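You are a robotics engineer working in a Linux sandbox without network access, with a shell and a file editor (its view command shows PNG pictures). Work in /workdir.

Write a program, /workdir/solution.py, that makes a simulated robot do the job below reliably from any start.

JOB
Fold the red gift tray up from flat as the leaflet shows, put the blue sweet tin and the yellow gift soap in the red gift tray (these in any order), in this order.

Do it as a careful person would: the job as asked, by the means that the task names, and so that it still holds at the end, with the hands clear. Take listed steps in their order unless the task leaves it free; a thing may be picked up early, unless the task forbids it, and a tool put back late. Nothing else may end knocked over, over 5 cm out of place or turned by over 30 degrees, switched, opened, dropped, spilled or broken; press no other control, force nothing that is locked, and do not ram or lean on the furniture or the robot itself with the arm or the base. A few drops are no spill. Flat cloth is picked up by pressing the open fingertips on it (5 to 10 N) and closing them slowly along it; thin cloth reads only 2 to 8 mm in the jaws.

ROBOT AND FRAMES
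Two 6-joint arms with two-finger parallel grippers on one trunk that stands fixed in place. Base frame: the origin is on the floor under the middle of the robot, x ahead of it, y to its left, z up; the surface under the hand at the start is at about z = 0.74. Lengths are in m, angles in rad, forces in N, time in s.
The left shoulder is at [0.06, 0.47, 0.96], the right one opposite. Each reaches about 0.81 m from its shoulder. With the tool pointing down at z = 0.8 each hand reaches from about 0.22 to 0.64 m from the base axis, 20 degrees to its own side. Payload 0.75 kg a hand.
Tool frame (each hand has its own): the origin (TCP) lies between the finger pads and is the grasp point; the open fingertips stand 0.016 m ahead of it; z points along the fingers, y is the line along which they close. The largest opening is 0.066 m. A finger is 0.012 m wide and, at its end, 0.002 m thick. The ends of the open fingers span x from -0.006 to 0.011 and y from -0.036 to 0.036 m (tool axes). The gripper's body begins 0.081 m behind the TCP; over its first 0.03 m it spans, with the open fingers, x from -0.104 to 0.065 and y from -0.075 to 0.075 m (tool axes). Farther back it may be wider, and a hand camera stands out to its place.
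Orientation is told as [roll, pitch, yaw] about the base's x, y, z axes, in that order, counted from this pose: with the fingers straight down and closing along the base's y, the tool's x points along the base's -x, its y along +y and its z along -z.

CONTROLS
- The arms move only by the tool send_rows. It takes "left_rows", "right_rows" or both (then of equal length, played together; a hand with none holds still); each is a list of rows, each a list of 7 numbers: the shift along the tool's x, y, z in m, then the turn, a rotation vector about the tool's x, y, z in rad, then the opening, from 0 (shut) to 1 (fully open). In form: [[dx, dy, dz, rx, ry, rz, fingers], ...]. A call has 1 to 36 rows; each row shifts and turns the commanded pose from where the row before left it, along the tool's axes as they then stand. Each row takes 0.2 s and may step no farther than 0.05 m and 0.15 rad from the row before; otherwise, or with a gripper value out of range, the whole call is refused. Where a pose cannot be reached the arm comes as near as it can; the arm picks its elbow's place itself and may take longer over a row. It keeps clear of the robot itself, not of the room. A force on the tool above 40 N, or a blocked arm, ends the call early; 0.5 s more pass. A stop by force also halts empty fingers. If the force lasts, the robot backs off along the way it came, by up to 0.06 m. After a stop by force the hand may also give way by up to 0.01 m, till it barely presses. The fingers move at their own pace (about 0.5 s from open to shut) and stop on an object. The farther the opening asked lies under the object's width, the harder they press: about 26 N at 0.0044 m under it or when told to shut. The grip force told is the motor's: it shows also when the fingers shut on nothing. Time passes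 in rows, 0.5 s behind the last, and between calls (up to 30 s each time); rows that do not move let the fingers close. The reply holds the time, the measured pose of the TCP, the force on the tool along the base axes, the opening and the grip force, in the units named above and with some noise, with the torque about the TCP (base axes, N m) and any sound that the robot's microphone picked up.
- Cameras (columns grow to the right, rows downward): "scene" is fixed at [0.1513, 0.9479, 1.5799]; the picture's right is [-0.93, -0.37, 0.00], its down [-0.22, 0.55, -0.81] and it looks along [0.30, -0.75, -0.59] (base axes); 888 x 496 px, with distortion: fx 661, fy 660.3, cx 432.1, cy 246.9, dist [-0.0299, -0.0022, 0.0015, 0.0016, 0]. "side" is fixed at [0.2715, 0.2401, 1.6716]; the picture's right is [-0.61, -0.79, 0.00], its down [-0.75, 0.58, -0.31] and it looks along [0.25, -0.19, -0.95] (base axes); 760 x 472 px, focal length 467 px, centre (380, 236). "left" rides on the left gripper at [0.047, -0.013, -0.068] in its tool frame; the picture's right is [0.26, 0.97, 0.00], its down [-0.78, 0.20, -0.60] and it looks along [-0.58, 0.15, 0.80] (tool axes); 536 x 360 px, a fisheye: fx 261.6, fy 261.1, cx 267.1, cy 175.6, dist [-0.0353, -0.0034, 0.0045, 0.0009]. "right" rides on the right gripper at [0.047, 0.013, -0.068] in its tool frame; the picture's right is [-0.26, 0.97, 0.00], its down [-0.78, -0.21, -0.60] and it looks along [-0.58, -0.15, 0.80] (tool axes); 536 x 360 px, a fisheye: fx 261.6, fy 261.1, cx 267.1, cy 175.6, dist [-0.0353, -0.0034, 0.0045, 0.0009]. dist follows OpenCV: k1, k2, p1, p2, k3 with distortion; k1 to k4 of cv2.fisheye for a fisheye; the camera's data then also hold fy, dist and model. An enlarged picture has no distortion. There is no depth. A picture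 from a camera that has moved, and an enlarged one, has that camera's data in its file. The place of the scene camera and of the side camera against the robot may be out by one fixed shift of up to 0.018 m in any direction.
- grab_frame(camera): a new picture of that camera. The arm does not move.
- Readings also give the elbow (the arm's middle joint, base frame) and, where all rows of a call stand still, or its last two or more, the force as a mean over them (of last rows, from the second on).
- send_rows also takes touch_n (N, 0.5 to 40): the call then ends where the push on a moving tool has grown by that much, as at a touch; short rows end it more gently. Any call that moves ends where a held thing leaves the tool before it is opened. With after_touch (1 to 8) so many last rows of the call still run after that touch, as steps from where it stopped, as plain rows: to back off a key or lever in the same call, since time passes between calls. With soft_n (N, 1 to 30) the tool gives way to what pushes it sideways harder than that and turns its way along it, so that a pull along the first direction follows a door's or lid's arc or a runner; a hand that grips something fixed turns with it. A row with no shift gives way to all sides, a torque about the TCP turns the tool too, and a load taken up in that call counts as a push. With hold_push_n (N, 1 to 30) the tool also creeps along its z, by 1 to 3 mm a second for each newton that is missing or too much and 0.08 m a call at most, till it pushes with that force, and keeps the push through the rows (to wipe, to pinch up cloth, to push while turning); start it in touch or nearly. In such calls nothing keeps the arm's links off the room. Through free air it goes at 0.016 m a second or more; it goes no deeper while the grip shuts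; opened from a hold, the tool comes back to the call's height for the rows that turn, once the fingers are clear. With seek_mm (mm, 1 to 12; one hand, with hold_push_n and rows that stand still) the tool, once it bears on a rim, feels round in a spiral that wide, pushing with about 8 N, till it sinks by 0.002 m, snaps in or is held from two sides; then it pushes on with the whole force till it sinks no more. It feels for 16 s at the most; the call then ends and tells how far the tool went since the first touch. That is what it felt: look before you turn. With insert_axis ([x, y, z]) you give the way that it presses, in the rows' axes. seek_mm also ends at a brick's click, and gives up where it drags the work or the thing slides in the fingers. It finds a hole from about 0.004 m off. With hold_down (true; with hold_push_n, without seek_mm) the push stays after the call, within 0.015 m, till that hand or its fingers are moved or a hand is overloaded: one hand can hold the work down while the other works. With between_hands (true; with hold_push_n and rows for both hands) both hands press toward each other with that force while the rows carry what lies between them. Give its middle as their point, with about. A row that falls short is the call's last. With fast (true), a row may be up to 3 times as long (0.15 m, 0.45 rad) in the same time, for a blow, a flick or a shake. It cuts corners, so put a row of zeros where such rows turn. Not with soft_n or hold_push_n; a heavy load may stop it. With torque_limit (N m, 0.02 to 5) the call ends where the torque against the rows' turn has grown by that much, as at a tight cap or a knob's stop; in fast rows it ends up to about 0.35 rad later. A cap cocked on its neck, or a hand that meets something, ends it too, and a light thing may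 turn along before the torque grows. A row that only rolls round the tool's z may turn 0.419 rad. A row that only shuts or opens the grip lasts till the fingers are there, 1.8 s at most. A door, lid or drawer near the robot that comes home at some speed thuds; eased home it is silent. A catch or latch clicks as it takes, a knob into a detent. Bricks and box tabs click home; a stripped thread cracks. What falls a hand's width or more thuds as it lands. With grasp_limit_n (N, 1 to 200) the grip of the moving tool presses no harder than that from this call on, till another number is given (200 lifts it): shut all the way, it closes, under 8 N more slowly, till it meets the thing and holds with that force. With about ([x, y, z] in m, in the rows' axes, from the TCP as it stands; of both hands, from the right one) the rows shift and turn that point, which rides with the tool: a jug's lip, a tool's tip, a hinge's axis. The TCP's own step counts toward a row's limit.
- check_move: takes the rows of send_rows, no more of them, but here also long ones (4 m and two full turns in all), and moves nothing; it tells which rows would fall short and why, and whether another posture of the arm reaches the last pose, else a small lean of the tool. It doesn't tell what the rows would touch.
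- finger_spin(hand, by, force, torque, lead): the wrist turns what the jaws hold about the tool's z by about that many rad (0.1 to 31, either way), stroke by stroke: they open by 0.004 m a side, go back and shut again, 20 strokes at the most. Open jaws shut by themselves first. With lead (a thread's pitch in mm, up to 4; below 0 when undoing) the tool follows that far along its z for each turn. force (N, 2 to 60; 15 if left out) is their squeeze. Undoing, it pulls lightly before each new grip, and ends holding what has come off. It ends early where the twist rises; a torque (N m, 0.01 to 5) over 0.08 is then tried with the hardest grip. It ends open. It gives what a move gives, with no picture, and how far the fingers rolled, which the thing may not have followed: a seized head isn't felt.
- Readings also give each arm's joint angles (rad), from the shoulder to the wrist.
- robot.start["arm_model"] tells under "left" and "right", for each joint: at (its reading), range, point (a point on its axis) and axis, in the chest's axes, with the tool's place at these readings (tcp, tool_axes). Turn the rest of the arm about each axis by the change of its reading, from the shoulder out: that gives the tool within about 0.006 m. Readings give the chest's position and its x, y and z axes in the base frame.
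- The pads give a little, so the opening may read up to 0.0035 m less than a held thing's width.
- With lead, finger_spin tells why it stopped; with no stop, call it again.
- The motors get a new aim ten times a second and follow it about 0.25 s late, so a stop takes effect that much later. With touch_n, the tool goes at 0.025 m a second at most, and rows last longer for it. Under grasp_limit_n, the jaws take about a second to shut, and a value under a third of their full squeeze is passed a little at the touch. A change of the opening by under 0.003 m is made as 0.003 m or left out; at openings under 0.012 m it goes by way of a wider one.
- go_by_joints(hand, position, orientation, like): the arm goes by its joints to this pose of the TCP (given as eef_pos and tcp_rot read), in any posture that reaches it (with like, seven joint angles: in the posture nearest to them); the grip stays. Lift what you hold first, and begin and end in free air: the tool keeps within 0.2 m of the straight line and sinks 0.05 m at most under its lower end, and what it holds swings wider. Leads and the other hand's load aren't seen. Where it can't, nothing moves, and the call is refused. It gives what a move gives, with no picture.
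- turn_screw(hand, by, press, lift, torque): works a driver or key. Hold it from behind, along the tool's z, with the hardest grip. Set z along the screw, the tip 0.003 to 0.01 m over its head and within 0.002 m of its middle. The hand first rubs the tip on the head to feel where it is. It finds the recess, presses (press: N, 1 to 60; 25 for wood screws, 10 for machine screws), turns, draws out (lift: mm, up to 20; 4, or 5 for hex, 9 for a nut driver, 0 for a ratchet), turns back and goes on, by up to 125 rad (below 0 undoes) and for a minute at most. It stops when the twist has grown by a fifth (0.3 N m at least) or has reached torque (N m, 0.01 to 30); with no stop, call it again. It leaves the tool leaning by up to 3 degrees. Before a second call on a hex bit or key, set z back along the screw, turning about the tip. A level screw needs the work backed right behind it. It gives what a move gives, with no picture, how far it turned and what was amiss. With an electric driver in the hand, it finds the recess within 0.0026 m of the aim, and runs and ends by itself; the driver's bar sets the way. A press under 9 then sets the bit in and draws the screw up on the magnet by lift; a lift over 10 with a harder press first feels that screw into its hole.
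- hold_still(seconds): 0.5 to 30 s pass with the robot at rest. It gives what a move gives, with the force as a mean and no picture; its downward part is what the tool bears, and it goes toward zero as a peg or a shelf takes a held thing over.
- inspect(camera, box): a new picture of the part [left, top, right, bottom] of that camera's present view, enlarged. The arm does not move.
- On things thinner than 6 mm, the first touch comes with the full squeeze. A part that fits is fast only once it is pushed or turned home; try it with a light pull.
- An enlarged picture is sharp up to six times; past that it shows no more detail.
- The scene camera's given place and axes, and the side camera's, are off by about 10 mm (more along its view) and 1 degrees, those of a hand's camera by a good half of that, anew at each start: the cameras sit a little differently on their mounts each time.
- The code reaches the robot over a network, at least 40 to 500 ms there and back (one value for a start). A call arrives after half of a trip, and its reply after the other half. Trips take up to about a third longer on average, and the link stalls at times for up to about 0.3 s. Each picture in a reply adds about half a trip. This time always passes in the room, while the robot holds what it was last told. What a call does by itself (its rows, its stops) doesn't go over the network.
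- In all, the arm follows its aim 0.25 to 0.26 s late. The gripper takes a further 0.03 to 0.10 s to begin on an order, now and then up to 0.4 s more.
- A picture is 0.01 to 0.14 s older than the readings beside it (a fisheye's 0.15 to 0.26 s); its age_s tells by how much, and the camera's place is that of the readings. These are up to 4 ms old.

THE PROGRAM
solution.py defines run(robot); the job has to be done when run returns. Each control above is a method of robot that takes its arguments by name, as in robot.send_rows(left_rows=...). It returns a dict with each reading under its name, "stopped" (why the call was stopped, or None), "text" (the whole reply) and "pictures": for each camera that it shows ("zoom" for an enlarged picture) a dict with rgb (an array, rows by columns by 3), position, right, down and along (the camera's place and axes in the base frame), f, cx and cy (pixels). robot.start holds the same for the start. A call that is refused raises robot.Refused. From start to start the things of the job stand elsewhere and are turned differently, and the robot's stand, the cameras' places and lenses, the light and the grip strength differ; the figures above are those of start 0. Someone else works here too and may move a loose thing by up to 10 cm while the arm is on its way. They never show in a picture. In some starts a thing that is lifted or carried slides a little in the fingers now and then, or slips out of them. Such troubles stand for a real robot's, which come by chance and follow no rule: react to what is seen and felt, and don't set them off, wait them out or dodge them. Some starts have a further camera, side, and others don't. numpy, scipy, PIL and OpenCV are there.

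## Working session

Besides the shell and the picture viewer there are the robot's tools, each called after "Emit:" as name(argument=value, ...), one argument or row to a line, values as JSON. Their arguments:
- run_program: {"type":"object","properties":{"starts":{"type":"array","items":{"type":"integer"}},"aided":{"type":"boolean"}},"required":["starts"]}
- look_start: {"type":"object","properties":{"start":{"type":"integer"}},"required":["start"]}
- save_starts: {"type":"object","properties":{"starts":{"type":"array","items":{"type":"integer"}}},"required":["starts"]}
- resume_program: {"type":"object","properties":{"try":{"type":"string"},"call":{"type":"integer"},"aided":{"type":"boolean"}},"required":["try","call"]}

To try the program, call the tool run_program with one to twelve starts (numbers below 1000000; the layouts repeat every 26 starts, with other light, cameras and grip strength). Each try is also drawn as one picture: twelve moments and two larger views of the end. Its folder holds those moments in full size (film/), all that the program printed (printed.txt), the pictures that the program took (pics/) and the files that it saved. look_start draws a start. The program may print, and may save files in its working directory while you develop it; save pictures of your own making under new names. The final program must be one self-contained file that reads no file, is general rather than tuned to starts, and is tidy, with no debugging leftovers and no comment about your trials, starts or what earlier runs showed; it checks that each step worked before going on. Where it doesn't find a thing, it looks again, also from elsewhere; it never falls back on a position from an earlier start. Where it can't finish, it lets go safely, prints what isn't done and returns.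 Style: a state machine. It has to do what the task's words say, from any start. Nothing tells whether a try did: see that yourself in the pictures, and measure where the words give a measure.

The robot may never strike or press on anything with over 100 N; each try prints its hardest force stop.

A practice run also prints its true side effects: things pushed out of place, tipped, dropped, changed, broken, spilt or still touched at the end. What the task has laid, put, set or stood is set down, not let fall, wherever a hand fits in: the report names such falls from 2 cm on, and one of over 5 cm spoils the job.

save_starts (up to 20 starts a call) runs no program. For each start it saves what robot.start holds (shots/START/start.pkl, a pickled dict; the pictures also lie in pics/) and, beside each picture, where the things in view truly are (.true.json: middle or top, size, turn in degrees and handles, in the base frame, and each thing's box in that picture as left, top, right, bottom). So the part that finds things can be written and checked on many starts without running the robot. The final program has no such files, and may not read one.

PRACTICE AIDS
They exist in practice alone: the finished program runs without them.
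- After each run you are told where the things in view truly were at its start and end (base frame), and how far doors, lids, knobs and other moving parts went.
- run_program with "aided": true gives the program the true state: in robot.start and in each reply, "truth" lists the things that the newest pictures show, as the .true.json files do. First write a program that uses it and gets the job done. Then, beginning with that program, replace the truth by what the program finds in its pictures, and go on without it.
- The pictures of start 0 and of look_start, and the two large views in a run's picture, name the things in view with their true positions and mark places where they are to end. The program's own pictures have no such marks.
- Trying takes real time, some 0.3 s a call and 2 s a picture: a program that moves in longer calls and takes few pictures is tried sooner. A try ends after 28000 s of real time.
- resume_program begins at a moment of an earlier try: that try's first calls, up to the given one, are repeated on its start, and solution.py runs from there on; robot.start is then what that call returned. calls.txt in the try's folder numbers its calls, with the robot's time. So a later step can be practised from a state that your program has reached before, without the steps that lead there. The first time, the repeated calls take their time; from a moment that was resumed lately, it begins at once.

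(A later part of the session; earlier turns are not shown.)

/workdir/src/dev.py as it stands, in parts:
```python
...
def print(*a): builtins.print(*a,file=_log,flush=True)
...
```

```bash
cd /workdir; cat > st <<'E'
#!/bin/bash
# st RUNPREFIX: compact summary of all starts of a run
for d in /workdir/runs/$1*; do echo "== $(basename $d)"; python - $d <<'P'
import sys,re
o=[]
for l in open(sys.argv[1]+'/log.txt'):
    l=l.rstrip()
    m=re.match(r'\[(\d+) (\d+)s\] STATE (.*)',l)
    if m: o.append(m[1]+':'+''.join(w[0] if i else w.split('_')[0][:5]+'_'+w.split('_')[-1][0]+'.' for i,w in enumerate(m[3].split())))
    elif l.startswith(('  .','   gift','CAL','RESUMED')) or 'SEEN' in l and 'None' not in l or "['LOST']" in l: pass
    elif l.startswith('   EXTRA'): o.append('\n  !'+re.sub(r'the force on the tool |\(the readings.*|; the commanded.*','',l[9:])[:110]+'\n')
    else: o.append('\n  >'+re.sub(r'\(the readings.*|; the commanded.*','',l)[:150]+'\n')
print(re.sub(r'\n\s*\n','\n',' '.join(o)).rstrip())
P
done
E
chmod +x st; ./st 065
```

```text
== 065_start10
0:calib_c. 48:set_a.bst 65:drag_b.fw 77:drag_b.fw 87:raise_w.fw 120:raise_w.nw 151:fold_e.rnw 167:fold_e.rfw 179:fold_e.lnw 202:fold_e.lfw 214:raise_e.l 227:raise_e.l 238:raise_e.l 249:roll_e.l 269:roll_e.l 
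  !274 ['stopped in row 9 (left hand): passed its limit at 40 N 
  >roll_end left: stopped in row 9 (left hand): the force on the tool passed its limit at 40 N 
 289:roll_e.l 
  !298 ['stopped in row 7 (left hand): passed its limit at 40 N 
  >roll_end left: stopped in row 7 (left hand): the force on the tool passed its limit at 40 N 
  !301 ["stopped in row 3 (right hand): changed by as much as was asked
  >letting go with the right hand: stopped in row 3 (right hand): the force on the tool changed by as much as was asked
 314:roll_e.l 
  >stopped
  >[314 795s] END (405,-25,-7) N76 F75 LN91 LF88 RN88 RF87 Lo40 Lt59 Li49
== 065_start16
0:calib_c. 
  >calibrate: the right hand cannot reach [ 0.392 -0.188  0.835]
 48:calib_c. 96:set_a.bst 117:drag_b.fw 125:raise_w.fw 
  >raise_wall far wall: the wall is not in the fingers
 160:drag_b.fw 168:raise_w.fw 196:raise_w.nw 225:fold_e.rnw 241:fold_e.rfw 253:fold_e.lnw 276:fold_e.lfw 288:raise_e.l 301:roll_e.l 
  !313 ['heard: click, click']
 320:raise_e.r 342:roll_e.r 360:roll_e.l 
  !375 ['stopped in row 9 (left hand): passed its limit at 40 N 
  >roll_end left: stopped in row 9 (left hand): the force on the tool passed its limit at 40 N 
 390:roll_e.r 412:roll_e.l 
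  !427 ['stopped in row 7 (left hand): passed its limit at 40 N 
  >roll_end left: stopped in row 7 (left hand): the force on the tool passed its limit at 40 N 
 442:roll_e.r 
  !451 ['stopped in row 5 (right hand): passed its limit at 41 N 
  >roll_end right: stopped in row 5 (right hand): the force on the tool passed its limit at 41 N 
 466:roll_e.r 
  >stopped
  >[466 1251s] END (387,-13,2) N89 F89 LN90 LF90 RN89 RF88 Lo90 Lt87 Li92 Ro52 Rt44 Ri45
== 065_start2
0:calib_c. 
  !15 ['left hand out of reach, approached as far as the arm can: row 6 (row 6: joint 2 at its end (1 is at the s
  >calibrate: a pose was out of reach
 27:calib_c. 75:set_a.ygs 94:drag_b.fw 103:raise_w.fw 
  >raise_wall far wall: the wall is not in the fingers
 138:raise_w.fw 165:raise_w.nw 197:fold_e.rnw 213:fold_e.rfw 225:fold_e.lnw 248:fold_e.lfw 260:raise_e.l 273:roll_e.l 294:roll_e.l 313:roll_e.l 330:raise_e.r 352:roll_e.l 
  >stopped
  >[352 929s] END (394,-15,0) N88 F67 LN103 LF96 RN89 RF87 Lo68 Lt29 Li60 Ro45
== 065_start8
0:calib_c. 48:set_a.ygs 67:drag_b.fw 79:drag_b.fw 89:raise_w.fw 122:raise_w.nw 153:fold_e.rnw 169:fold_e.rfw 181:fold_e.lnw 204:fold_e.lfw 216:raise_e.l 229:roll_e.l 251:raise_e.r 273:roll_e.l 
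  !288 ['stopped in row 8 (left hand): passed its limit at 40 N 
  >roll_end left: stopped in row 8 (left hand): the force on the tool passed its limit at 40 N 
 303:fold_e.lfw 
  >fold_ear left far wall: the ear is not in the fingers
 325:fold_e.lfw 
  >fold_ear left far wall: the ear is not in the fingers
 345:roll_e.l 
  !354 ['stopped in row 4 (left hand): passed its limit at 40 N 
  >roll_end left: stopped in row 4 (left hand): the force on the tool passed its limit at 40 N 
 369:roll_e.l 
  >stopped
  >[369 988s] END (381,21,0) N76 F77 LN89 LF90 RN88 RF89 Lo52 Lt25 Li66 Ro44
```

```bash
cd /workdir; cat > le <<'E'
#!/bin/bash
# le RUN from to: like lg, without the ears when they are near 88
./lg "$@" | sed -E 's/ [LR][NF](8[6-9]|9[01])//g; s/roll_end:[0-9]* /ro /; s/raise_end:[0-9]* /ra /; s/ g[0-9]+ / /; s/the force on the tool //; s/\(the readings.*//'
E
chmod +x le; W=220 ./le 065_start16 302 316; echo; W=220 ./le 065_start16 343 360 | grep -v let_go; echo S8;  W=220 ./le 065_start8 230 251| grep -v let_go
```

```text
302 hold:1238 (393,17,-1) N83 F75 Lo45 |r -72,-52,27 e0,2,1 F1,6,10 w1.1
303 ro (393,16,-1) N87 F75 Lo45 |r -71,-52,27 e-1,1,0 F0,3,14 w1.1
304 ro fly (393,16,-1) N87 F75 Lo45 |l 1,224,39 e2,-4,1 F1,0,-2 w65.9
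306 ro (393,16,-1) N87 F89 LN92 LF93 Lo90 Lt104 Li34 |l 4,96,28 e3,0,3 F3,-2,4 w26.2
307 ro (393,16,-1) N87 F89 Lo90 Lt103 Li50 |l 1,96,13 e1,0,2 F-2,1,2 w27.5
308 ro (394,15,-2) N87 F86 Lo89 Lt100 Li63 |l 0,100,13 e3,-1,1 F-2,1,2 w19.2
 EXTRA 309 ['LOST']
310 ro (393,15,-1) N87 F84 Lo90 Lt74 Li105 |l 1,107,10 e1,2,-2 F4,-3,-2 w11.9
311 ro (393,16,-1) N87 F84 Lo90 Lt74 Li106 |l -1,106,10 e-1,0,-3 F-1,-1,0 w6.5
 EXTRA 313 ['heard: click, click']
313 ro (393,16,-1) N87 F85 Lo90 Lt87 Li93 |l -1,106,7 e-1,0,-1 F1,-2,15 w6.2
315 ro let_go (393,16,0) N88 F85 Lo90 Lt87 Li93 |l 0,106,8 e-1,0,-1 F-4,2,0 w6.5
316 ro let_go (393,16,0) N88 F86 Lo90 Lt87 Li93 |l 1,107,8 e0,1,-1 F2,-2,0 w30.5

343 hold:1238 (386,-15,0 z8/6) N89 F87 Lo90 Lt87 Li93 Ro46 |l -73,58,28 e1,1,1 F3,-6,4 w1.1
344 ro (385,-14,0 z2/1) N89 F87 Lo90 Lt87 Li93 Ro46 |l -71,59,28 e0,3,1 F2,-4,13 w1.1
345 ro fly (385,-13,0 z1/1) N89 F87 Lo90 Lt87 Li93 Ro46 |r 4,-221,41 e1,2,2 F0,1,0 w65.1
347 ro (385,-13,0) N88 F87 Lo90 Lt87 Li93 Ro89 Rt101 Ri36 |r 2,-92,28 e0,1,3 F-2,0,3 w27.0
348 ro (385,-13,0) N88 F87 Lo90 Lt87 Li93 Ro89 Rt100 Ri56 |r 2,-92,13 e0,0,1 F-1,1,3 w26.7
349 ro (385,-13,0) N88 F87 Lo90 Lt87 Li93 Ro89 Rt100 Ri64 |r 3,-95,12 e0,2,0 F-3,-1,0 w19.4
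350 ro (385,-13,0) N88 F87 Lo90 Lt87 Li93 Ro89 Rt76 Ri98 |r 3,-98,12 e0,2,0 F-2,-3,1 w11.6
351 ro (384,-13,0) N88 F87 Lo90 Lt87 Li93 Ro89 Rt79 Ri93 |r 3,-99,11 e0,4,-1 F0,2,0 w13.2
353 ro (384,-13,0) N88 F87 Lo90 Lt87 Li93 Ro89 Rt78 Ri94 |r 1,-98,2 e-2,5,-7 F4,6,11 w14.3
358 look:1010 park (383,-14,-1 z1/1) N88 F87 Lo90 Lt87 Li93 Ro51 Rt58 Ri54 |r -78,-238,186 e0,-1,-4 F6,7,0 w65.6
[360 993s] SEEN (383,-20,-0) N84 F87 Lo77 Lt90 Li90 Ro57 Rt67 Ri65 0.87 TRUE (383,-14,-1 z1/1) N88 F87 Lo90 Lt87 Li93 Ro51 Rt58 Ri54
[360 993s] STATE roll_end left
S8
230 hold:1238 (394,29,1) N82 F77 Lo45 |r -64,-59,27 e5,-1,0 F-1,0,9 w1.0
231 ro (393,29,2) N86 F77 Lo45 |r -62,-58,27 e5,-2,0 F-2,1,16 w1.0
232 ro fly (393,29,2) N87 F77 Lo45 |l 14,224,38 e2,2,-1 F0,0,-1 w66.0
 EXTRA 234 ['LOST']
235 ro (393,28,1) N87 F82 Lo90 Lt30 Li113 |l 8,95,24 e1,3,-2 F8,-5,-2 w27.1
236 ro (394,27,0 z2/1) N88 F83 Lo90 Lt32 Li121 |l 6,95,16 e1,3,4 F-5,8,-1 w27.1
 EXTRA 237 ['LOST']
238 ro (393,26,1) N87 F83 Lo90 Lt38 Li127 |l 7,101,13 e0,3,1 F6,-4,0 w17.5
 EXTRA 239 ['LOST']
240 ro (393,27,1) N87 F84 Lo90 Lt46 Li126 |l 6,103,12 e-1,3,-1 F1,1,1 w12.2
 EXTRA 241 ['LOST']
242 ro (392,27,1) N87 F84 Lo90 Lt52 Li126 |l 6,105,11 e-2,3,-2 F4,-4,0 w7.9
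244 ro (392,27,1) N87 F84 Lo90 Lt54 Li125 |l 3,106,2 e-5,3,-7 F2,-3,12 w6.3
249 look:1010 park (389,27,2) N84 F77 Lo52 Lt30 Li75 |l -84,225,190 e-2,-1,0 F6,-6,-2 w65.3
[251 696s] SEEN (398,41,1) N85 F80 Lo90 Lt90 Li90 0.81 TRUE (389,27,2) N84 F77 Lo52 Lt30 Li75
[251 696s] STATE raise_end right
```

```bash
cd /workdir; echo S10; W=220 ./le 065_start10 215 269 | grep -v 'let_go\|park\|STATE'; echo S2; W=220 ./le 065_start2 274 294 | grep -v 'let_go\|park\|STATE'
```

```text
S10
215 hold:1238 (389,24,1) N82 F77 |r -69,-58,26 e5,-1,-1 F6,11,10 w1.0
[217 550s] SEEN (395,25,1) N85 F77 0.98 TRUE (389,24,1) N82 F77
218 ra fly (389,23,1) N81 F77 |l 9,214,40 e2,-3,5 F2,0,1 w65.9
219 ra (387,21,2 z13/10) N62 F76 |r -72,-58,51 e0,-8,-17 F1,1,-5 w1.0
220 ra (387,21,2 z14/10) N62 F76 |l 15,165,38 e4,-3,3 F2,-1,1 w65.9
221 ra (386,20,2) N90 F76 |r -65,-58,26 e-1,-9,-1 F-8,-10,26 w1.0
222 ra (386,21,2) N90 F76 |l 13,88,109 e3,-1,4 F4,-3,0 w65.9
224 ra (387,22,2) N89 F76 |l 9,209,108 e-3,1,-2 F-3,0,-2 w65.9
[227 584s] SEEN (392,23,2) N84 F77 0.97 TRUE (387,22,2) N89 F76
228 hold:1238 (388,24,2) N83 F76 |r -68,-59,25 e2,-3,-1 F3,7,11 w1.0
229 ra fly (389,24,2) N82 F76 |l 7,210,38 e4,-4,3 F5,0,-2 w65.9
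230 ra (386,20,3 z14/11) N61 F76 |r -72,-58,52 e1,-8,-15 F1,2,-4 w1.0
231 ra (391,10,0 z19/7) N70 F76 Lo3 |l -2,174,35 e2,-3,0 F4,-2,-3 w65.9
232 ra (387,14,2) N89 F76 |r -66,-57,25 e1,-11,-1 F-7,-12,26 w1.0
233 ra (387,14,2) N89 F76 |l 6,96,107 e1,1,1 F-1,0,0 w65.9
235 ra (388,16,2) N88 F76 |l 0,213,107 e-5,0,-3 F-3,1,-3 w65.9
[238 620s] SEEN (393,16,2) N84 F77 0.98 TRUE (388,16,2) N88 F76
239 hold:1238 (388,16,2) N83 F76 |r -68,-57,25 e1,-3,-2 F3,7,12 w1.0
240 ra fly (388,16,2) N83 F76 |l 7,214,37 e1,-1,1 F5,-1,-1 w65.9
241 ra (385,13,3 z15/12) N60 F76 |r -71,-57,53 e1,-7,-14 F3,4,-5 w1.0
242 ra (387,9,2 z15/11) N62 F76 Lo4 Lt4 Li4 |l 12,174,35 e5,3,0 F0,4,0 w65.9
243 ra (387,9,2) N89 F76 Lo10 Lt5 Li5 |r -65,-58,25 e0,-10,-2 F-11,-15,23 w1.0
244 ra (387,9,2) N89 F76 Lo79 Lt6 Li5 |l 7,95,106 e0,2,0 F0,2,0 w65.9
246 ra (388,10,2) N89 F76 Lo44 |l 1,210,105 e-5,-2,-5 F-2,0,-2 w65.9
[249 656s] SEEN (393,11,2) N84 F77 Lo46 0.97 TRUE (388,11,2) N89 F76 Lo44
250 hold:1238 (388,11,2) N83 F76 Lo44 |r -68,-58,24 e2,-3,-2 F3,7,11 w1.0
251 ro (388,10,2) N87 F76 Lo44 |r -66,-59,25 e1,-4,-2 F-4,-1,16 w1.0
252 ro fly (388,9,2) N88 F76 Lo44 |l 3,225,40 e-1,-2,2 F4,0,-1 w62.9
254 ro (388,9,2) N88 F88 Lo90 Lt104 Li34 |l 6,95,26 e2,-1,1 F5,-4,3 w25.9
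255 ro (388,9,2) N88 F88 Lo90 Lt103 Li50 |l 5,95,11 e1,0,-1 F-4,2,1 w29.0
 EXTRA 256 ['LOST']
257 ro (387,10,3) N87 F85 Lo89 Lt85 Li83 |l 6,101,8 e-1,2,-4 F3,-4,-2 w18.2
 EXTRA 258 ['LOST']
259 ro (385,11,3) N88 F84 Lo90 Lt75 Li101 |l 6,104,9 e-3,3,-3 F-4,4,-2 w10.6
260 ro (385,11,3) N88 F84 Lo90 Lt75 Li101 |l 6,104,9 e-3,0,-4 F-3,1,-1 w10.6
262 ro (385,11,3) N87 F84 Lo90 Lt74 Li103 |l 6,104,1 e-3,1,-8 F-1,-2,9 w10.6
[269 704s] SEEN (390,19,3) N85 F83 Lo58 Lt90 Li90 0.82 TRUE (385,11,3) N88 F81 Lo52 Lt53 Li57
S2
274 hold:1238 (398,30,1) N82 F76 Lo47 |r -76,-58,30 e2,5,3 F1,5,8 w0.8
275 ro (397,30,1) N86 F76 Lo47 |r -74,-60,30 e1,4,3 F2,7,16 w0.8
276 ro fly (397,29,1) N87 F76 Lo47 |l -4,216,38 e-2,-3,0 F-3,1,1 w62.4
 EXTRA 277 ['LOST']
 EXTRA 278 ['LOST']
279 ro (400,25,0) N87 F81 LF92 Lo90 Lt34 Li99 |l 1,91,33 e8,1,8 F2,2,5 w27.3
280 ro (399,24,0 z3/2) N89 F83 LN92 Lo90 Lt45 Li110 |l 1,92,16 e7,2,5 F-2,5,1 w27.3
 EXTRA 281 ['LOST']
282 ro (400,24,0) N87 F84 Lo90 Lt45 Li120 |l 0,96,14 e7,1,2 F2,0,-3 w17.2
 EXTRA 283 ['LOST']
284 ro (400,23,0) N87 F84 Lo90 Lt48 Li125 |l 0,100,14 e7,1,1 F4,-2,-2 w10.9
285 ro (399,24,0 z1/1) N87 F84 Lo90 Lt54 Li125 |l -1,102,14 e5,1,1 F-1,4,0 w6.6
287 ro (399,24,0) N87 F84 Lo90 Lt55 Li125 |l -3,103,2 e3,2,-7 F2,-1,4 w6.6
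[294 780s] SEEN (395,35,1) N84 F79 RF64 Lo61 Lt90 Li90 0.91 TRUE (399,26,1) N87 F77 Lo51 Lt31 Li74
```

```bash
cd /workdir; ./lg 065_start16 126 142 | sed 's/pinch_up:[0-9]* //' | cut -c1-130; echo; ./lg 065_start2 104 120| sed 's/pinch_up:[0-9]* //' | cut -c1-130; grep -h SEEN runs/065_start{16,2}/log.txt | grep -E '^\[(125|103) '; grep -A1 'EXTRA 15 ' runs/065_start2/log.txt | cut -c1-260
```

```text
126 fly (360,1,4) |l 98,83,29 e1,2,-1 F-5,5,1 w65.9 |r 97,-76,27 e-1,-1,-2 F-9,-6,2 w65.6
127 land (360,1,4) |l 98,84,16 e2,2,-1 F-6,4,-1 w65.9 |r 98,-75,17 e0,-1,1 F-3,-2,2 w65.6
128 land (360,1,4) |l 98,84,4 e2,2,-1 F-4,4,10 w64.8 |r 98,-77,4 e0,-2,-1 F-8,-6,9 w64.8
129 land (360,1,4) |l 93,86,5 e-1,4,-12 F-2,2,-4 w65.9
130 land (360,1,4) |l 97,82,4 e3,1,0 F-2,2,7 w65.1
131 (360,1,4) |l 97,84,2 e0,1,0 F-6,4,13 w65.9 |r 97,-77,2 e0,-1,0 F-9,-5,17 w65.6
132 grip (361,2,4) |l 97,83,2 e1,2,0 F-3,2,12 w56.2
133 sweep (361,2,4) |l 97,83,3 e3,2,0 F11,-10,11 w56.2
134 sweep (361,2,4) F6 |l 95,84,6 e2,2,0 F10,-9,12 w54.8
135 (361,2,4) F6 |r 97,-79,3 e0,-1,0 F7,4,16 w65.6
136 grip (360,2,4) F7 |r 95,-79,2 e-2,-1,-1 F0,0,17 w60.2
137 (360,1,5) F7 |l 101,85,6 e3,2,1 F-3,3,3 w47.5
138 (360,1,5) F7 |l 98,85,7 e0,2,-7 F3,-3,-2 w65.9
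139 sweep (356,1,4) F26 |r 96,-79,14 e0,-2,-2 F6,3,18 w48.1
140 sweep (357,2,3) F10 |r 88,-78,20 e0,-2,-5 F2,0,12 w44.0
141 raise_wall:1165 (357,2,3) F10 |l 91,72,27 e3,-1,2 F-9,5,1 w45.1
142 raise_wall:1168 grip (357,2,3) F10 |l 91,72,27 e3,-1,2 F5,-3,-1 w0.0

104 fly (382,-7,2) |l 93,77,33 e1,0,3 F-9,6,0 w65.9 |r 96,-78,29 e3,1,0 F-1,-1,-1 w65.9
105 land (382,-7,2) |l 94,78,17 e1,1,1 F3,-1,1 w65.9 |r 96,-78,19 e3,1,2 F-2,-1,-1 w65.9
106 land (382,-7,2) |l 93,79,4 e1,2,-1 F7,-3,7 w65.5 |r 95,-80,3 e2,0,-1 F1,1,4 w65.9
107 land (381,-7,2) |r 90,-84,4 e-3,-4,-12 F10,6,-4 w65.9
108 land (381,-7,2) |r 93,-82,3 e1,-3,-1 F0,0,9 w65.1
109 (381,-7,2) |l 93,80,2 e-1,0,0 F10,-7,14 w65.5 |r 93,-83,2 e0,-1,0 F-8,-5,14 w65.9
110 grip (381,-7,2) |l 92,80,2 e-2,1,0 F8,-7,14 w60.1
111 sweep (381,-7,2) |l 91,80,2 e-1,1,0 F15,-10,8 w60.1
112 sweep (381,-7,2) F7 |l 91,80,5 e-1,1,0 F13,-11,10 w60.1
113 (381,-7,2) F7 |r 93,-83,2 e0,-1,0 F11,7,16 w65.9
114 grip (381,-7,2) F7 |r 90,-83,2 e-3,-1,0 F5,3,16 w60.5
115 (380,-7,3) F7 |l 96,79,6 e2,1,1 F5,-3,-1 w51.5
116 (379,-8,3) F7 |l 95,80,11 e0,0,-2 F8,-7,-2 w65.9
117 sweep (378,-8,2) F31 |r 89,-84,14 e-2,-3,-1 F7,6,9 w52.6
118 sweep (374,-9,1) F11 |r 85,-79,20 e-4,-1,-5 F5,4,13 w44.9
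119 raise_wall:1165 (374,-9,1) F11 |l 85,73,25 e0,1,0 F-2,1,0 w45.2
120 raise_wall:1168 grip (374,-9,1) F11 |l 85,72,26 e0,0,1 F-12,8,1 w0.0
[125 288s] SEEN (363,4,5)  g567 1.00  TRUE (360,1,4) 
[103 223s] SEEN (381,-9,2)  g565 1.00  TRUE (382,-7,2) 
   EXTRA 15 ['left hand out of reach, approached as far as the arm can: row 6 (row 6: joint 2 at its end (1 is at the shoulder); short by 0.003 m and 0.052 rad)']
  .15 calibrate:1067 fly (494,-47,24)  |l -16,55,118 e0,0,0 F-1,6,-0 w65.9
```

```bash
cd /workdir; ls; ls src; wc -l src/*.py; cat src/build.sh; cat src/a_arm.py
```

```text
dev
le
lg
pics
runs
shots
solution.py
src
st
start0
a_arm.py
b2_cal.py
b_vision.py
build.sh
c_steps.py
d_run.py
dev.py
e.py
ed.py
k1.py
k2.py
k3.py
k4.py
k5.py
mock.py
tv1.py
tv2.py
tv3.py
tv4.py
  437 src/a_arm.py
   37 src/b2_cal.py
  371 src/b_vision.py
  601 src/c_steps.py
    2 src/d_run.py
   98 src/dev.py
   56 src/e.py
    7 src/ed.py
   21 src/k1.py
    9 src/k2.py
   18 src/k3.py
   10 src/k4.py
   14 src/k5.py
   41 src/mock.py
   22 src/tv1.py
   15 src/tv2.py
   15 src/tv3.py
   35 src/tv4.py
 1809 total
#!/bin/bash
# usage: build.sh final | build.sh 'python lines for the dev harness'
cd /workdir/src
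if [ "$1" = final ]; then cat a_arm.py b_vision.py b2_cal.py c_steps.py d_run.py > ../solution.py
else cat a_arm.py b_vision.py b2_cal.py c_steps.py d_run.py dev.py > ../solution.py; echo "$1" >> ../solution.py; fi
python -m py_compile ../solution.py && rm -rf ../__pycache__
"""Folds the red gift tray up from its flat blank and puts the sweet tin and the gift soap in it.

The job is a state machine (class Job). Its hub, 'survey', measures the tray and the two gifts in
fresh pictures and picks the first step that is still open, so every step is checked before the
next one begins, and a step that did not hold is simply done again.
"""
import re
from collections import Counter
from dataclasses import dataclass, replace
from itertools import product

import cv2
import numpy as np
from scipy.optimize import least_squares
from scipy.spatial import cKDTree
from scipy.spatial.transform import Rotation

# ------------------------------------------------------------------------------------ geometry

HANDS = ('left', 'right')
SIDE = {'left': 1, 'right': -1}
OTHER = {'left': 'right', 'right': 'left'}
AHEAD, LEFT, UP = np.eye(3)
TABLE = 0.74
OPEN = 0.066
TIP = np.array([0.0025, 0.0, 0.016])        # middle between the fingertips, in the tool frame
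FINGERS_DOWN = np.diag([-1.0, 1.0, -1.0])
DEG = np.pi / 180


class Trouble(Exception):
    """A step cannot go on; the job lets go, looks again and decides anew."""


def norm(vector):
    return float(np.linalg.norm(vector))


def unit(vector):
    return np.asarray(vector, float) / max(norm(vector), 1e-9)


def polar(angle):
    return np.array([np.cos(angle), np.sin(angle)])


def turned(rotation_vector):
    return cv2.Rodrigues(np.asarray(rotation_vector, float))[0]


def turn_of(matrix):
    return Rotation.from_matrix(matrix).as_rotvec()


def pointing(fingers, closing):
    """The tool's axes for fingers that point one way and close along another."""
    z = unit(fingers)
    y = unit(closing - z * (closing @ z))
    return np.column_stack([np.cross(y, z), y, z])


@dataclass(frozen=True)
class Pose:
    """Where the fingertips are to be, how far apart, and with what force they are to push."""
    tip: np.ndarray
    rot: np.ndarray
    width: float = 0.0
    force: np.ndarray = 0.0

    def but(self, shift=0.0, **changes):
        return replace(self, **{'tip': self.tip + shift, **changes})

    def finger(self, toward):
        """The tip of the finger that lies on the given side."""
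        closing = self.rot[:, 1]
        return self.tip + np.sign(closing @ toward) * closing * self.width / 2

    def by_finger(self, toward):
        """This pose, shifted so that the finger on the given side stands where the middle was."""
        return self.but(self.tip - self.finger(toward))

    def blend(self, other, share):
        return Pose(self.tip + share * (other.tip - self.tip),
                    self.rot @ turned(share * turn_of(self.rot.T @ other.rot)),
                    self.width + share * (other.width - self.width),
                    self.force + share * (other.force - self.force))


class Frame:
    """Axes on the table top: x across the tray, away from the robot; y along it, to the left."""

    def __init__(self, x, y, yaw):
        self.yaw = yaw
        self.origin = np.array([x, y, TABLE])
        self.axes = turned(UP * yaw)
        self.across, self.along = self.axes.T[:2]

    def at(self, x, y, z):
        return self.origin + self.axes @ (x, y, z)

    def local(self, point):
        return (point - self.origin) @ self.axes

    def blend(self, other, share):
        x, y, _ = self.origin + share * (other.origin - self.origin)
        return Frame(x, y, self.yaw + share * (other.yaw - self.yaw))


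# ---------------------------------------------------------------------------------------- arms

def box_surface(*spans):
    grid = np.meshgrid(*[np.linspace(a, b, int((b - a) / 0.008) + 2) for a, b in spans])
    points = np.stack([g.ravel() for g in grid], 1)
    return points[np.any([np.isclose(points[:, i], e) for i, s in enumerate(spans) for e in s], 0)]


GRIPPER_BODY = np.vstack([box_surface((-0.022, 0.022), (-0.075, 0.075), (-0.100, -0.072)),
                          box_surface((0.030, 0.065), (-0.030, 0.030), (-0.100, -0.060)),
                          box_surface((-0.104, -0.020), (-0.028, 0.028), (-0.140, -0.085)),
                          box_surface((-0.035, 0.035), (-0.040, 0.040), (-0.220, -0.100))]) - TIP
FINGER = np.array([(side * (0.006 + 0.29 * min(back, 0.065)), y, -back)
                   for back in np.linspace(0, 0.088, 15) for side in (-1, 0, 1)
                   for y in (0.087 * back, 0.002 + min(0.47 * back, 0.03))])
JOINTS = [0, 1, 3, 4, 5, 6]                             # the third listed joint does not exist
STIFFNESS = np.array([100, 200, 300, 40, 60, 20.0])     # N m / rad
FRICTION_LAG = np.array([3, 15, 8, 5, 5, 4]) * 1e-3     # rad
SAG = np.array([-1, -7, 0, -3, -1, 0]) * 1e-3           # rad


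def hand_points(pose):
    finger = FINGER + (0, pose.width / 2, 0)
    return np.vstack([GRIPPER_BODY, finger, finger * (1, -1, 1)]) @ pose.rot.T + pose.tip


def room_gap(pose):
    """The room between the gripper's body and the table, the leaflet and the robot's stand."""
    x, y, z = (GRIPPER_BODY @ pose.rot.T + pose.tip).T
    return np.min([z - TABLE, np.maximum(x - 0.18, z - 0.86),
                   np.maximum(0.61 + 0.45 * (z - TABLE) - x, np.abs(y) - 0.13)])


class Arm:
    """One arm: its kinematics, the errors of its readings, and what it was last told."""

    def __init__(self, start, hand):
        model = start['arm_model'][hand]
        chest, axes = np.array(start['chest position']), np.array(start['chest axes'])
        self.hand = hand
        self.home = np.array(model['at'])[JOINTS]
        self.limits = np.array(model['range'])[JOINTS].T
        self.points = np.array(model['point'])[JOINTS] @ axes + chest
        self.axes = np.array([unit(a) for a in np.array(model['axis'])[JOINTS] @ axes])
        self.tcp = np.array(model['tcp']) @ axes + chest
        self.rot = Rotation.from_matrix((np.array(model['tool_axes']) @ axes).T).as_matrix()
        self.shoulder = self.points[1]
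        self.errors = np.zeros(15)      # joint offsets, base shift, camera shift, camera turn
        self.lead = {way: SAG + way * FRICTION_LAG for way in (1, -1)}
        self.take(start)
        self.resync()
        self.goal = self.pose
        picture = start['pictures'][hand]
        tcp, rot = self.read
        self.camera_place = (picture['position'] - tcp) @ rot
        self.camera_axes = rot.T @ camera_axes(picture)

    def chain(self, q):
        """The TCP, the tool's axes, and each joint's point and axis."""
        rot, shift, points, axes = np.eye(3), np.zeros(3), [], []
        for point, axis, angle in zip(self.points, self.axes, q - self.home):
            points.append(rot @ point + shift)
            axes.append(rot @ axis)
            rot = rot @ turned(axis * angle)
            shift = points[-1] - rot @ point
        return rot @ self.tcp + shift, rot @ self.rot, np.array(points), np.array(axes)

    def solve(self, tcp, rot, q, offsets=0.0):
        """Joint readings near q that give this TCP, or None."""
        for _ in range(60):
            now, now_rot, points, axes = self.chain(q + offsets)
            miss = np.r_[tcp - now, 0.3 * cv2.Rodrigues(rot @ now_rot.T)[0].ravel()]
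            if norm(miss) < 5e-5:
                break
            jacobian = np.vstack([np.cross(axes, now - points).T, 0.3 * axes.T])
            step = jacobian.T @ np.linalg.solve(jacobian @ jacobian.T + 2e-5 * np.eye(6), miss)
            q = np.clip(q + step * min(1, 0.4 / np.abs(step).max()), *self.limits)
        return q if norm(miss) < 1e-3 else None

    def true_pose(self, q, errors=None):
        errors = self.errors if errors is None else errors
        tcp, rot = self.chain(q + errors[:6])[:2]
        return Pose(tcp + rot @ TIP + errors[6:9], rot)

    def true_camera(self, q, errors=None):
        errors = self.errors if errors is None else errors
        pose = self.true_pose(q, errors)
        return (pose.tip + pose.rot @ (self.camera_place + errors[9:12] - TIP),
                pose.rot @ turned(errors[12:]) @ self.camera_axes)

    def joints_for(self, pose, near=None):
        """Joint readings for a true pose, near the given ones or else with the elbow up."""
        tcp = pose.tip - pose.rot @ TIP - self.errors[6:9]
        if near is None:
            bearing = [np.arctan2(*(p - self.shoulder)[1::-1]) for p in (tcp, self.tcp)]
            near = np.array([self.home[0] + (bearing[0] - bearing[1]) * self.axes[0, 2],
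                             0.5, 1.0, 0.0, 1.4, 0.0])
            _, rot, _, axes = self.chain(near)
            rest = rot.T @ pose.rot
            roll = np.arctan2(rest[1, 0] - rest[0, 1], rest[0, 0] + rest[1, 1])
            near[5] = np.clip(roll * np.sign(axes[5] @ rot[:, 2]), -3, 3)
        return self.solve(tcp, pose.rot, near, self.errors[:6])

    def command_for(self, q, force, sliding):
        """The TCP to ask for, so that the soft joints come to q and push with the force."""
        tcp, rot, points, axes = self.chain(q)
        torques = np.cross(axes, tcp + rot @ TIP - points) @ (force + np.zeros(3))
        lead = (self.lead[1] * (1 + sliding) + self.lead[-1] * (1 - sliding)) / 2
        return self.chain(q + torques / STIFFNESS + lead)[:2]

    def learn_lag(self):
        """After a move through free air: adapts the lead that beats each joint's friction."""
        for way, lead in self.lead.items():
            lead += 0.6 * np.clip(self.q_goal - self.q, -0.01, 0.01) * (self.sliding == way)
            np.clip(lead, SAG + way * FRICTION_LAG - 0.015, SAG + way * FRICTION_LAG + 0.015, lead)

    def take(self, reply):
        def reading(name):
            return np.array(reply[f'{self.hand}_{name}'])
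        self.read = (reading('eef_pos'),
                     Rotation.from_euler('xyz', reading('tcp_rot')).as_matrix() @ FINGERS_DOWN)
        q = reading('joint angles')[JOINTS]
        exact = self.solve(*self.read, q)
        self.q = q if exact is None else exact
        self.width = float(reading('gripper_width'))
        self.torque = reading('torque')

    def resync(self):
        """After a stop the robot takes the pose where it stands as the commanded one."""
        self.command, self.q_goal, self.sliding = self.read, self.q, np.zeros(6)

    def anchor(self):
        """Takes the place that the fingertips have really got to as the goal."""
        self.goal = self.goal.but(tip=self.pose.tip)
        q = self.joints_for(self.goal, self.q)
        self.q_goal = self.q if q is None else q
        return self.goal

    @property
    def pose(self):
        return self.true_pose(self.q).but(width=min(self.width, OPEN))

    def solid(self, pose, q):
        """Points on the hand, and along the forearm."""
        points = self.chain(q)[2]
        return hand_points(pose), np.linspace(points[2], points[4], 12)

    def bulk(self):
        """Balls (x, y, z, radius) that together hold the whole arm."""
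        points, pose = self.chain(self.q)[2], self.pose
        joints = [*points[[1, 2, 4]], pose.tip - 0.15 * pose.rot[:, 2]]
        links = np.vstack([np.linspace(a, b, 14) for a, b in zip(joints, joints[1:])])
        return np.vstack([np.pad(links, ((0, 0), (0, 1)), constant_values=0.065),
                          np.pad(hand_points(pose)[::2], ((0, 0), (0, 1)), constant_values=0.016)])


def arm_gap(one, other):
    (hand, forearm), (other_hand, other_forearm) = one, other
    tree, other_tree = cKDTree(hand), cKDTree(other_hand)
    return min(tree.query(other_hand, distance_upper_bound=0.1)[0].min(),
               tree.query(other_forearm)[0].min() - 0.045,
               other_tree.query(forearm)[0].min() - 0.045)


class Body:
    """Moves both arms along true fingertip poses."""

    def __init__(self, robot):
        self.robot = robot
        self.arms = {hand: Arm(robot.start, hand) for hand in HANDS}
        self.lost_hold = False

    def call(self, control, **arguments):
        try:
            reply = getattr(self.robot, control)(**arguments)
        except self.robot.Refused as refusal:
            raise Trouble(f'{control} was refused: {refusal}')
        if 'left_eef_pos' in reply:
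            for arm in self.arms.values():
                arm.take(reply)
        return reply

    def wait(self, seconds):
        self.call('hold_still', seconds=seconds)

    def margin(self, hand, poses, other=None):
        """How much room is left along these poses; negative where they are out of reach."""
        arm, fellow = self.arms[hand], self.arms[OTHER[hand]]
        q = fellow.q_goal if other is None else fellow.joints_for(other)
        if q is None:
            return -1.0
        obstacle, q, least = fellow.solid(other or fellow.goal, q), None, 0.03
        for pose in poses:
            q = arm.joints_for(pose, q)
            if q is None:
                return -1.0
            least = min(least, arm_gap(arm.solid(pose, q), obstacle), room_gap(pose) + 0.01,
                        0.01 + 0.05 * (arm.limits[1, 5] - abs(q[5])), 0.06 * (q[2] - 0.1))
        return least

    def move(self, paths, step=0.025, turn=0.11, unstick=True, dwell=2, rest=True, **options):
        """Takes each hand through its poses, in rows no longer than step and turn."""
        paths = {hand: [self.arms[hand].goal] + (path if isinstance(path, list) else [path])
                 for hand, path in paths.items()}
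        counts = np.max([[int(np.ceil(max(norm(b.tip - a.tip) / step, norm(b.force - a.force) / 6,
                                          norm(turn_of(a.rot.T @ b.rot)) / turn, 1) - 1e-6))
                          for a, b in zip(path, path[1:])] for path in paths.values()], 0)
        commands, ends = {}, {}
        for hand, path in paths.items():
            arm, commands[hand] = self.arms[hand], []
            q, sliding = arm.q_goal, arm.sliding
            for a, b, count in zip(path, path[1:], counts):
                for share in np.arange(1, count + 1) / count:
                    pose, before = a.blend(b, share), q
                    q = arm.joints_for(pose, q)
                    if q is None:
                        raise Trouble(f'the {hand} hand cannot reach {pose.tip.round(3)}')
                    sliding = np.clip((q - before) / 0.0015, -1, 1) * unstick
                    commands[hand].append((*arm.command_for(q, pose.force, sliding), pose.width))
            commands[hand] += commands[hand][-1:] * dwell
            commands[hand] += [(*arm.command_for(q, pose.force, 0), pose.width)] * rest
            ends[hand] = path[-1], q, sliding
        for hand, end in ends.items():
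            arm = self.arms[hand]
            arm.goal, arm.q_goal, arm.sliding = end
        self.play(commands, options)

    def play(self, commands, options):
        """Sends commanded poses as rows; goes on where a springy hold gave way."""
        total, done = len(next(iter(commands.values()))), 0
        idle = {hand: [(*arm.command, arm.goal.width)] * total for hand, arm in self.arms.items()}
        self.lost_hold = False
        while done < total:
            rows, sources = {hand: [] for hand in commands}, []
            while done < total:
                steps = {hand: (self.arms[hand].command, path[done])
                         for hand, path in commands.items()}
                parts = 1 + int(max(max(norm(b[0] - a[0]) / 0.049,
                                        norm(turn_of(a[1].T @ b[1])) / 0.149)
                                    for a, b in steps.values()))
                if len(sources) + parts > 36:
                    break
                for hand, ((tcp, rot), (new_tcp, new_rot, width)) in steps.items():
                    twist = turn_of(rot.T @ new_rot) / parts
                    for part in range(parts):
                        shift = (new_tcp - tcp) @ rot @ turned(twist * part) / parts
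                        rows[hand].append(np.r_[shift, twist, np.clip(width / OPEN, 0, 1)].tolist())
                    self.arms[hand].command = new_tcp, new_rot
                sources += [done] * parts
                done += 1
            reply = self.call('send_rows', **{f'{h}_rows': r for h, r in rows.items()}, **options)
            row = re.search(r'stopped in row (\d+)', reply['text'])
            if reply['stopped'] and row and 'held thing' in reply['text']:
                self.lost_hold = True
                done = max(0, min(sources[int(row.group(1)) - 1], total - 2))
                commands = {**idle, **commands}
                for arm in self.arms.values():
                    arm.command = arm.read
            elif reply['stopped'] or 'out of reach' in reply['text']:
                for hand, arm in self.arms.items():
                    if reply['stopped'] or f'{hand} hand out of reach' in reply['text']:
                        arm.resync()
                    arm.goal, arm.q_goal = arm.pose.but(width=arm.goal.width), arm.q
                raise Trouble(reply['stopped'] or 'a pose was out of reach')

    def grip(self, hand, width, limit=200):
        arm = self.arms[hand]
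        arm.goal = arm.goal.but(width=width)
        self.play({hand: [(*arm.command, width)]}, {'grasp_limit_n': limit})
        return arm.width

    def rise(self, hands, height=0.1):
        """Takes the force off and goes straight up."""
        slack = {hand: self.arms[hand].goal.but(force=0.0) for hand in hands}
        self.move({hand: [pose, above(pose, height)] for hand, pose in slack.items()},
                  dwell=0, rest=False)

    def fly(self, goals, height=0.1):
        """Rises, swings over to each goal along a line in joint space, and comes down on it."""
        paths = {}
        for hand, goal in goals.items():
            arm = self.arms[hand]
            first, last = above(arm.goal, height), above(goal, height)
            start, end = arm.joints_for(first, arm.q_goal), arm.joints_for(last)
            if start is None or end is None:
                raise Trouble(f'the {hand} hand finds no way to {goal.tip.round(3)}')
            paths[hand] = [first]
            for share in np.arange(1, 7) / 6:
                rot = arm.true_pose(start + share * (end - start)).rot
                paths[hand].append(first.blend(last, share).but(rot=rot))
                if arm.joints_for(paths[hand][-1], start + share * (end - start)) is None:
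                    paths[hand][-1] = paths[hand][-1].but(
                        tip=arm.true_pose(start + share * (end - start)).tip)
            paths[hand].append(goal)
        self.move(paths, step=0.04, turn=0.14)
        for hand in goals:
            self.arms[hand].learn_lag()

    def creep(self, goals, lead, tolerance=0.002):
        """Closes the level gap that friction leaves to each goal, by a lead at the most."""
        for _ in range(4):
            misses = {h: (goal.tip - self.arms[h].pose.tip) * (1, 1, 0) for h, goal in goals.items()}
            if max(map(norm, misses.values())) < tolerance:
                break
            ahead = {h: self.arms[h].goal.tip + misses[h] - goal.tip for h, goal in goals.items()}
            self.move({h: goal.but(unit(ahead[h]) * min(norm(ahead[h]), lead))
                       for h, goal in goals.items()}, step=0.004, unstick=False, rest=False)

    def land(self, goals, way, force=5):
        """Sets the fingers down; one that is off along the way is lifted and set down anew."""
        aims = goals
        for _ in range(4):
            self.move({hand: aim.but(UP * 0.012) for hand, aim in aims.items()}, step=0.006, dwell=0)
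            self.move({hand: aim.but(force=-force * UP) for hand, aim in aims.items()}, step=0.004)
            misses = {hand: (goals[hand].tip - self.arms[hand].pose.tip) @ way for hand in aims}
            aims = {hand: aims[hand].but(miss * way) for hand, miss in misses.items()
                    if abs(miss) > 0.0016}
            if not aims:
                break


def upright(pose):
    return pose.but(rot=pointing(-UP, pose.rot[:, 1]))


def above(pose, height):
    return pose.but(UP * max(0, TABLE + height - pose.tip[2]), force=0.0)
```

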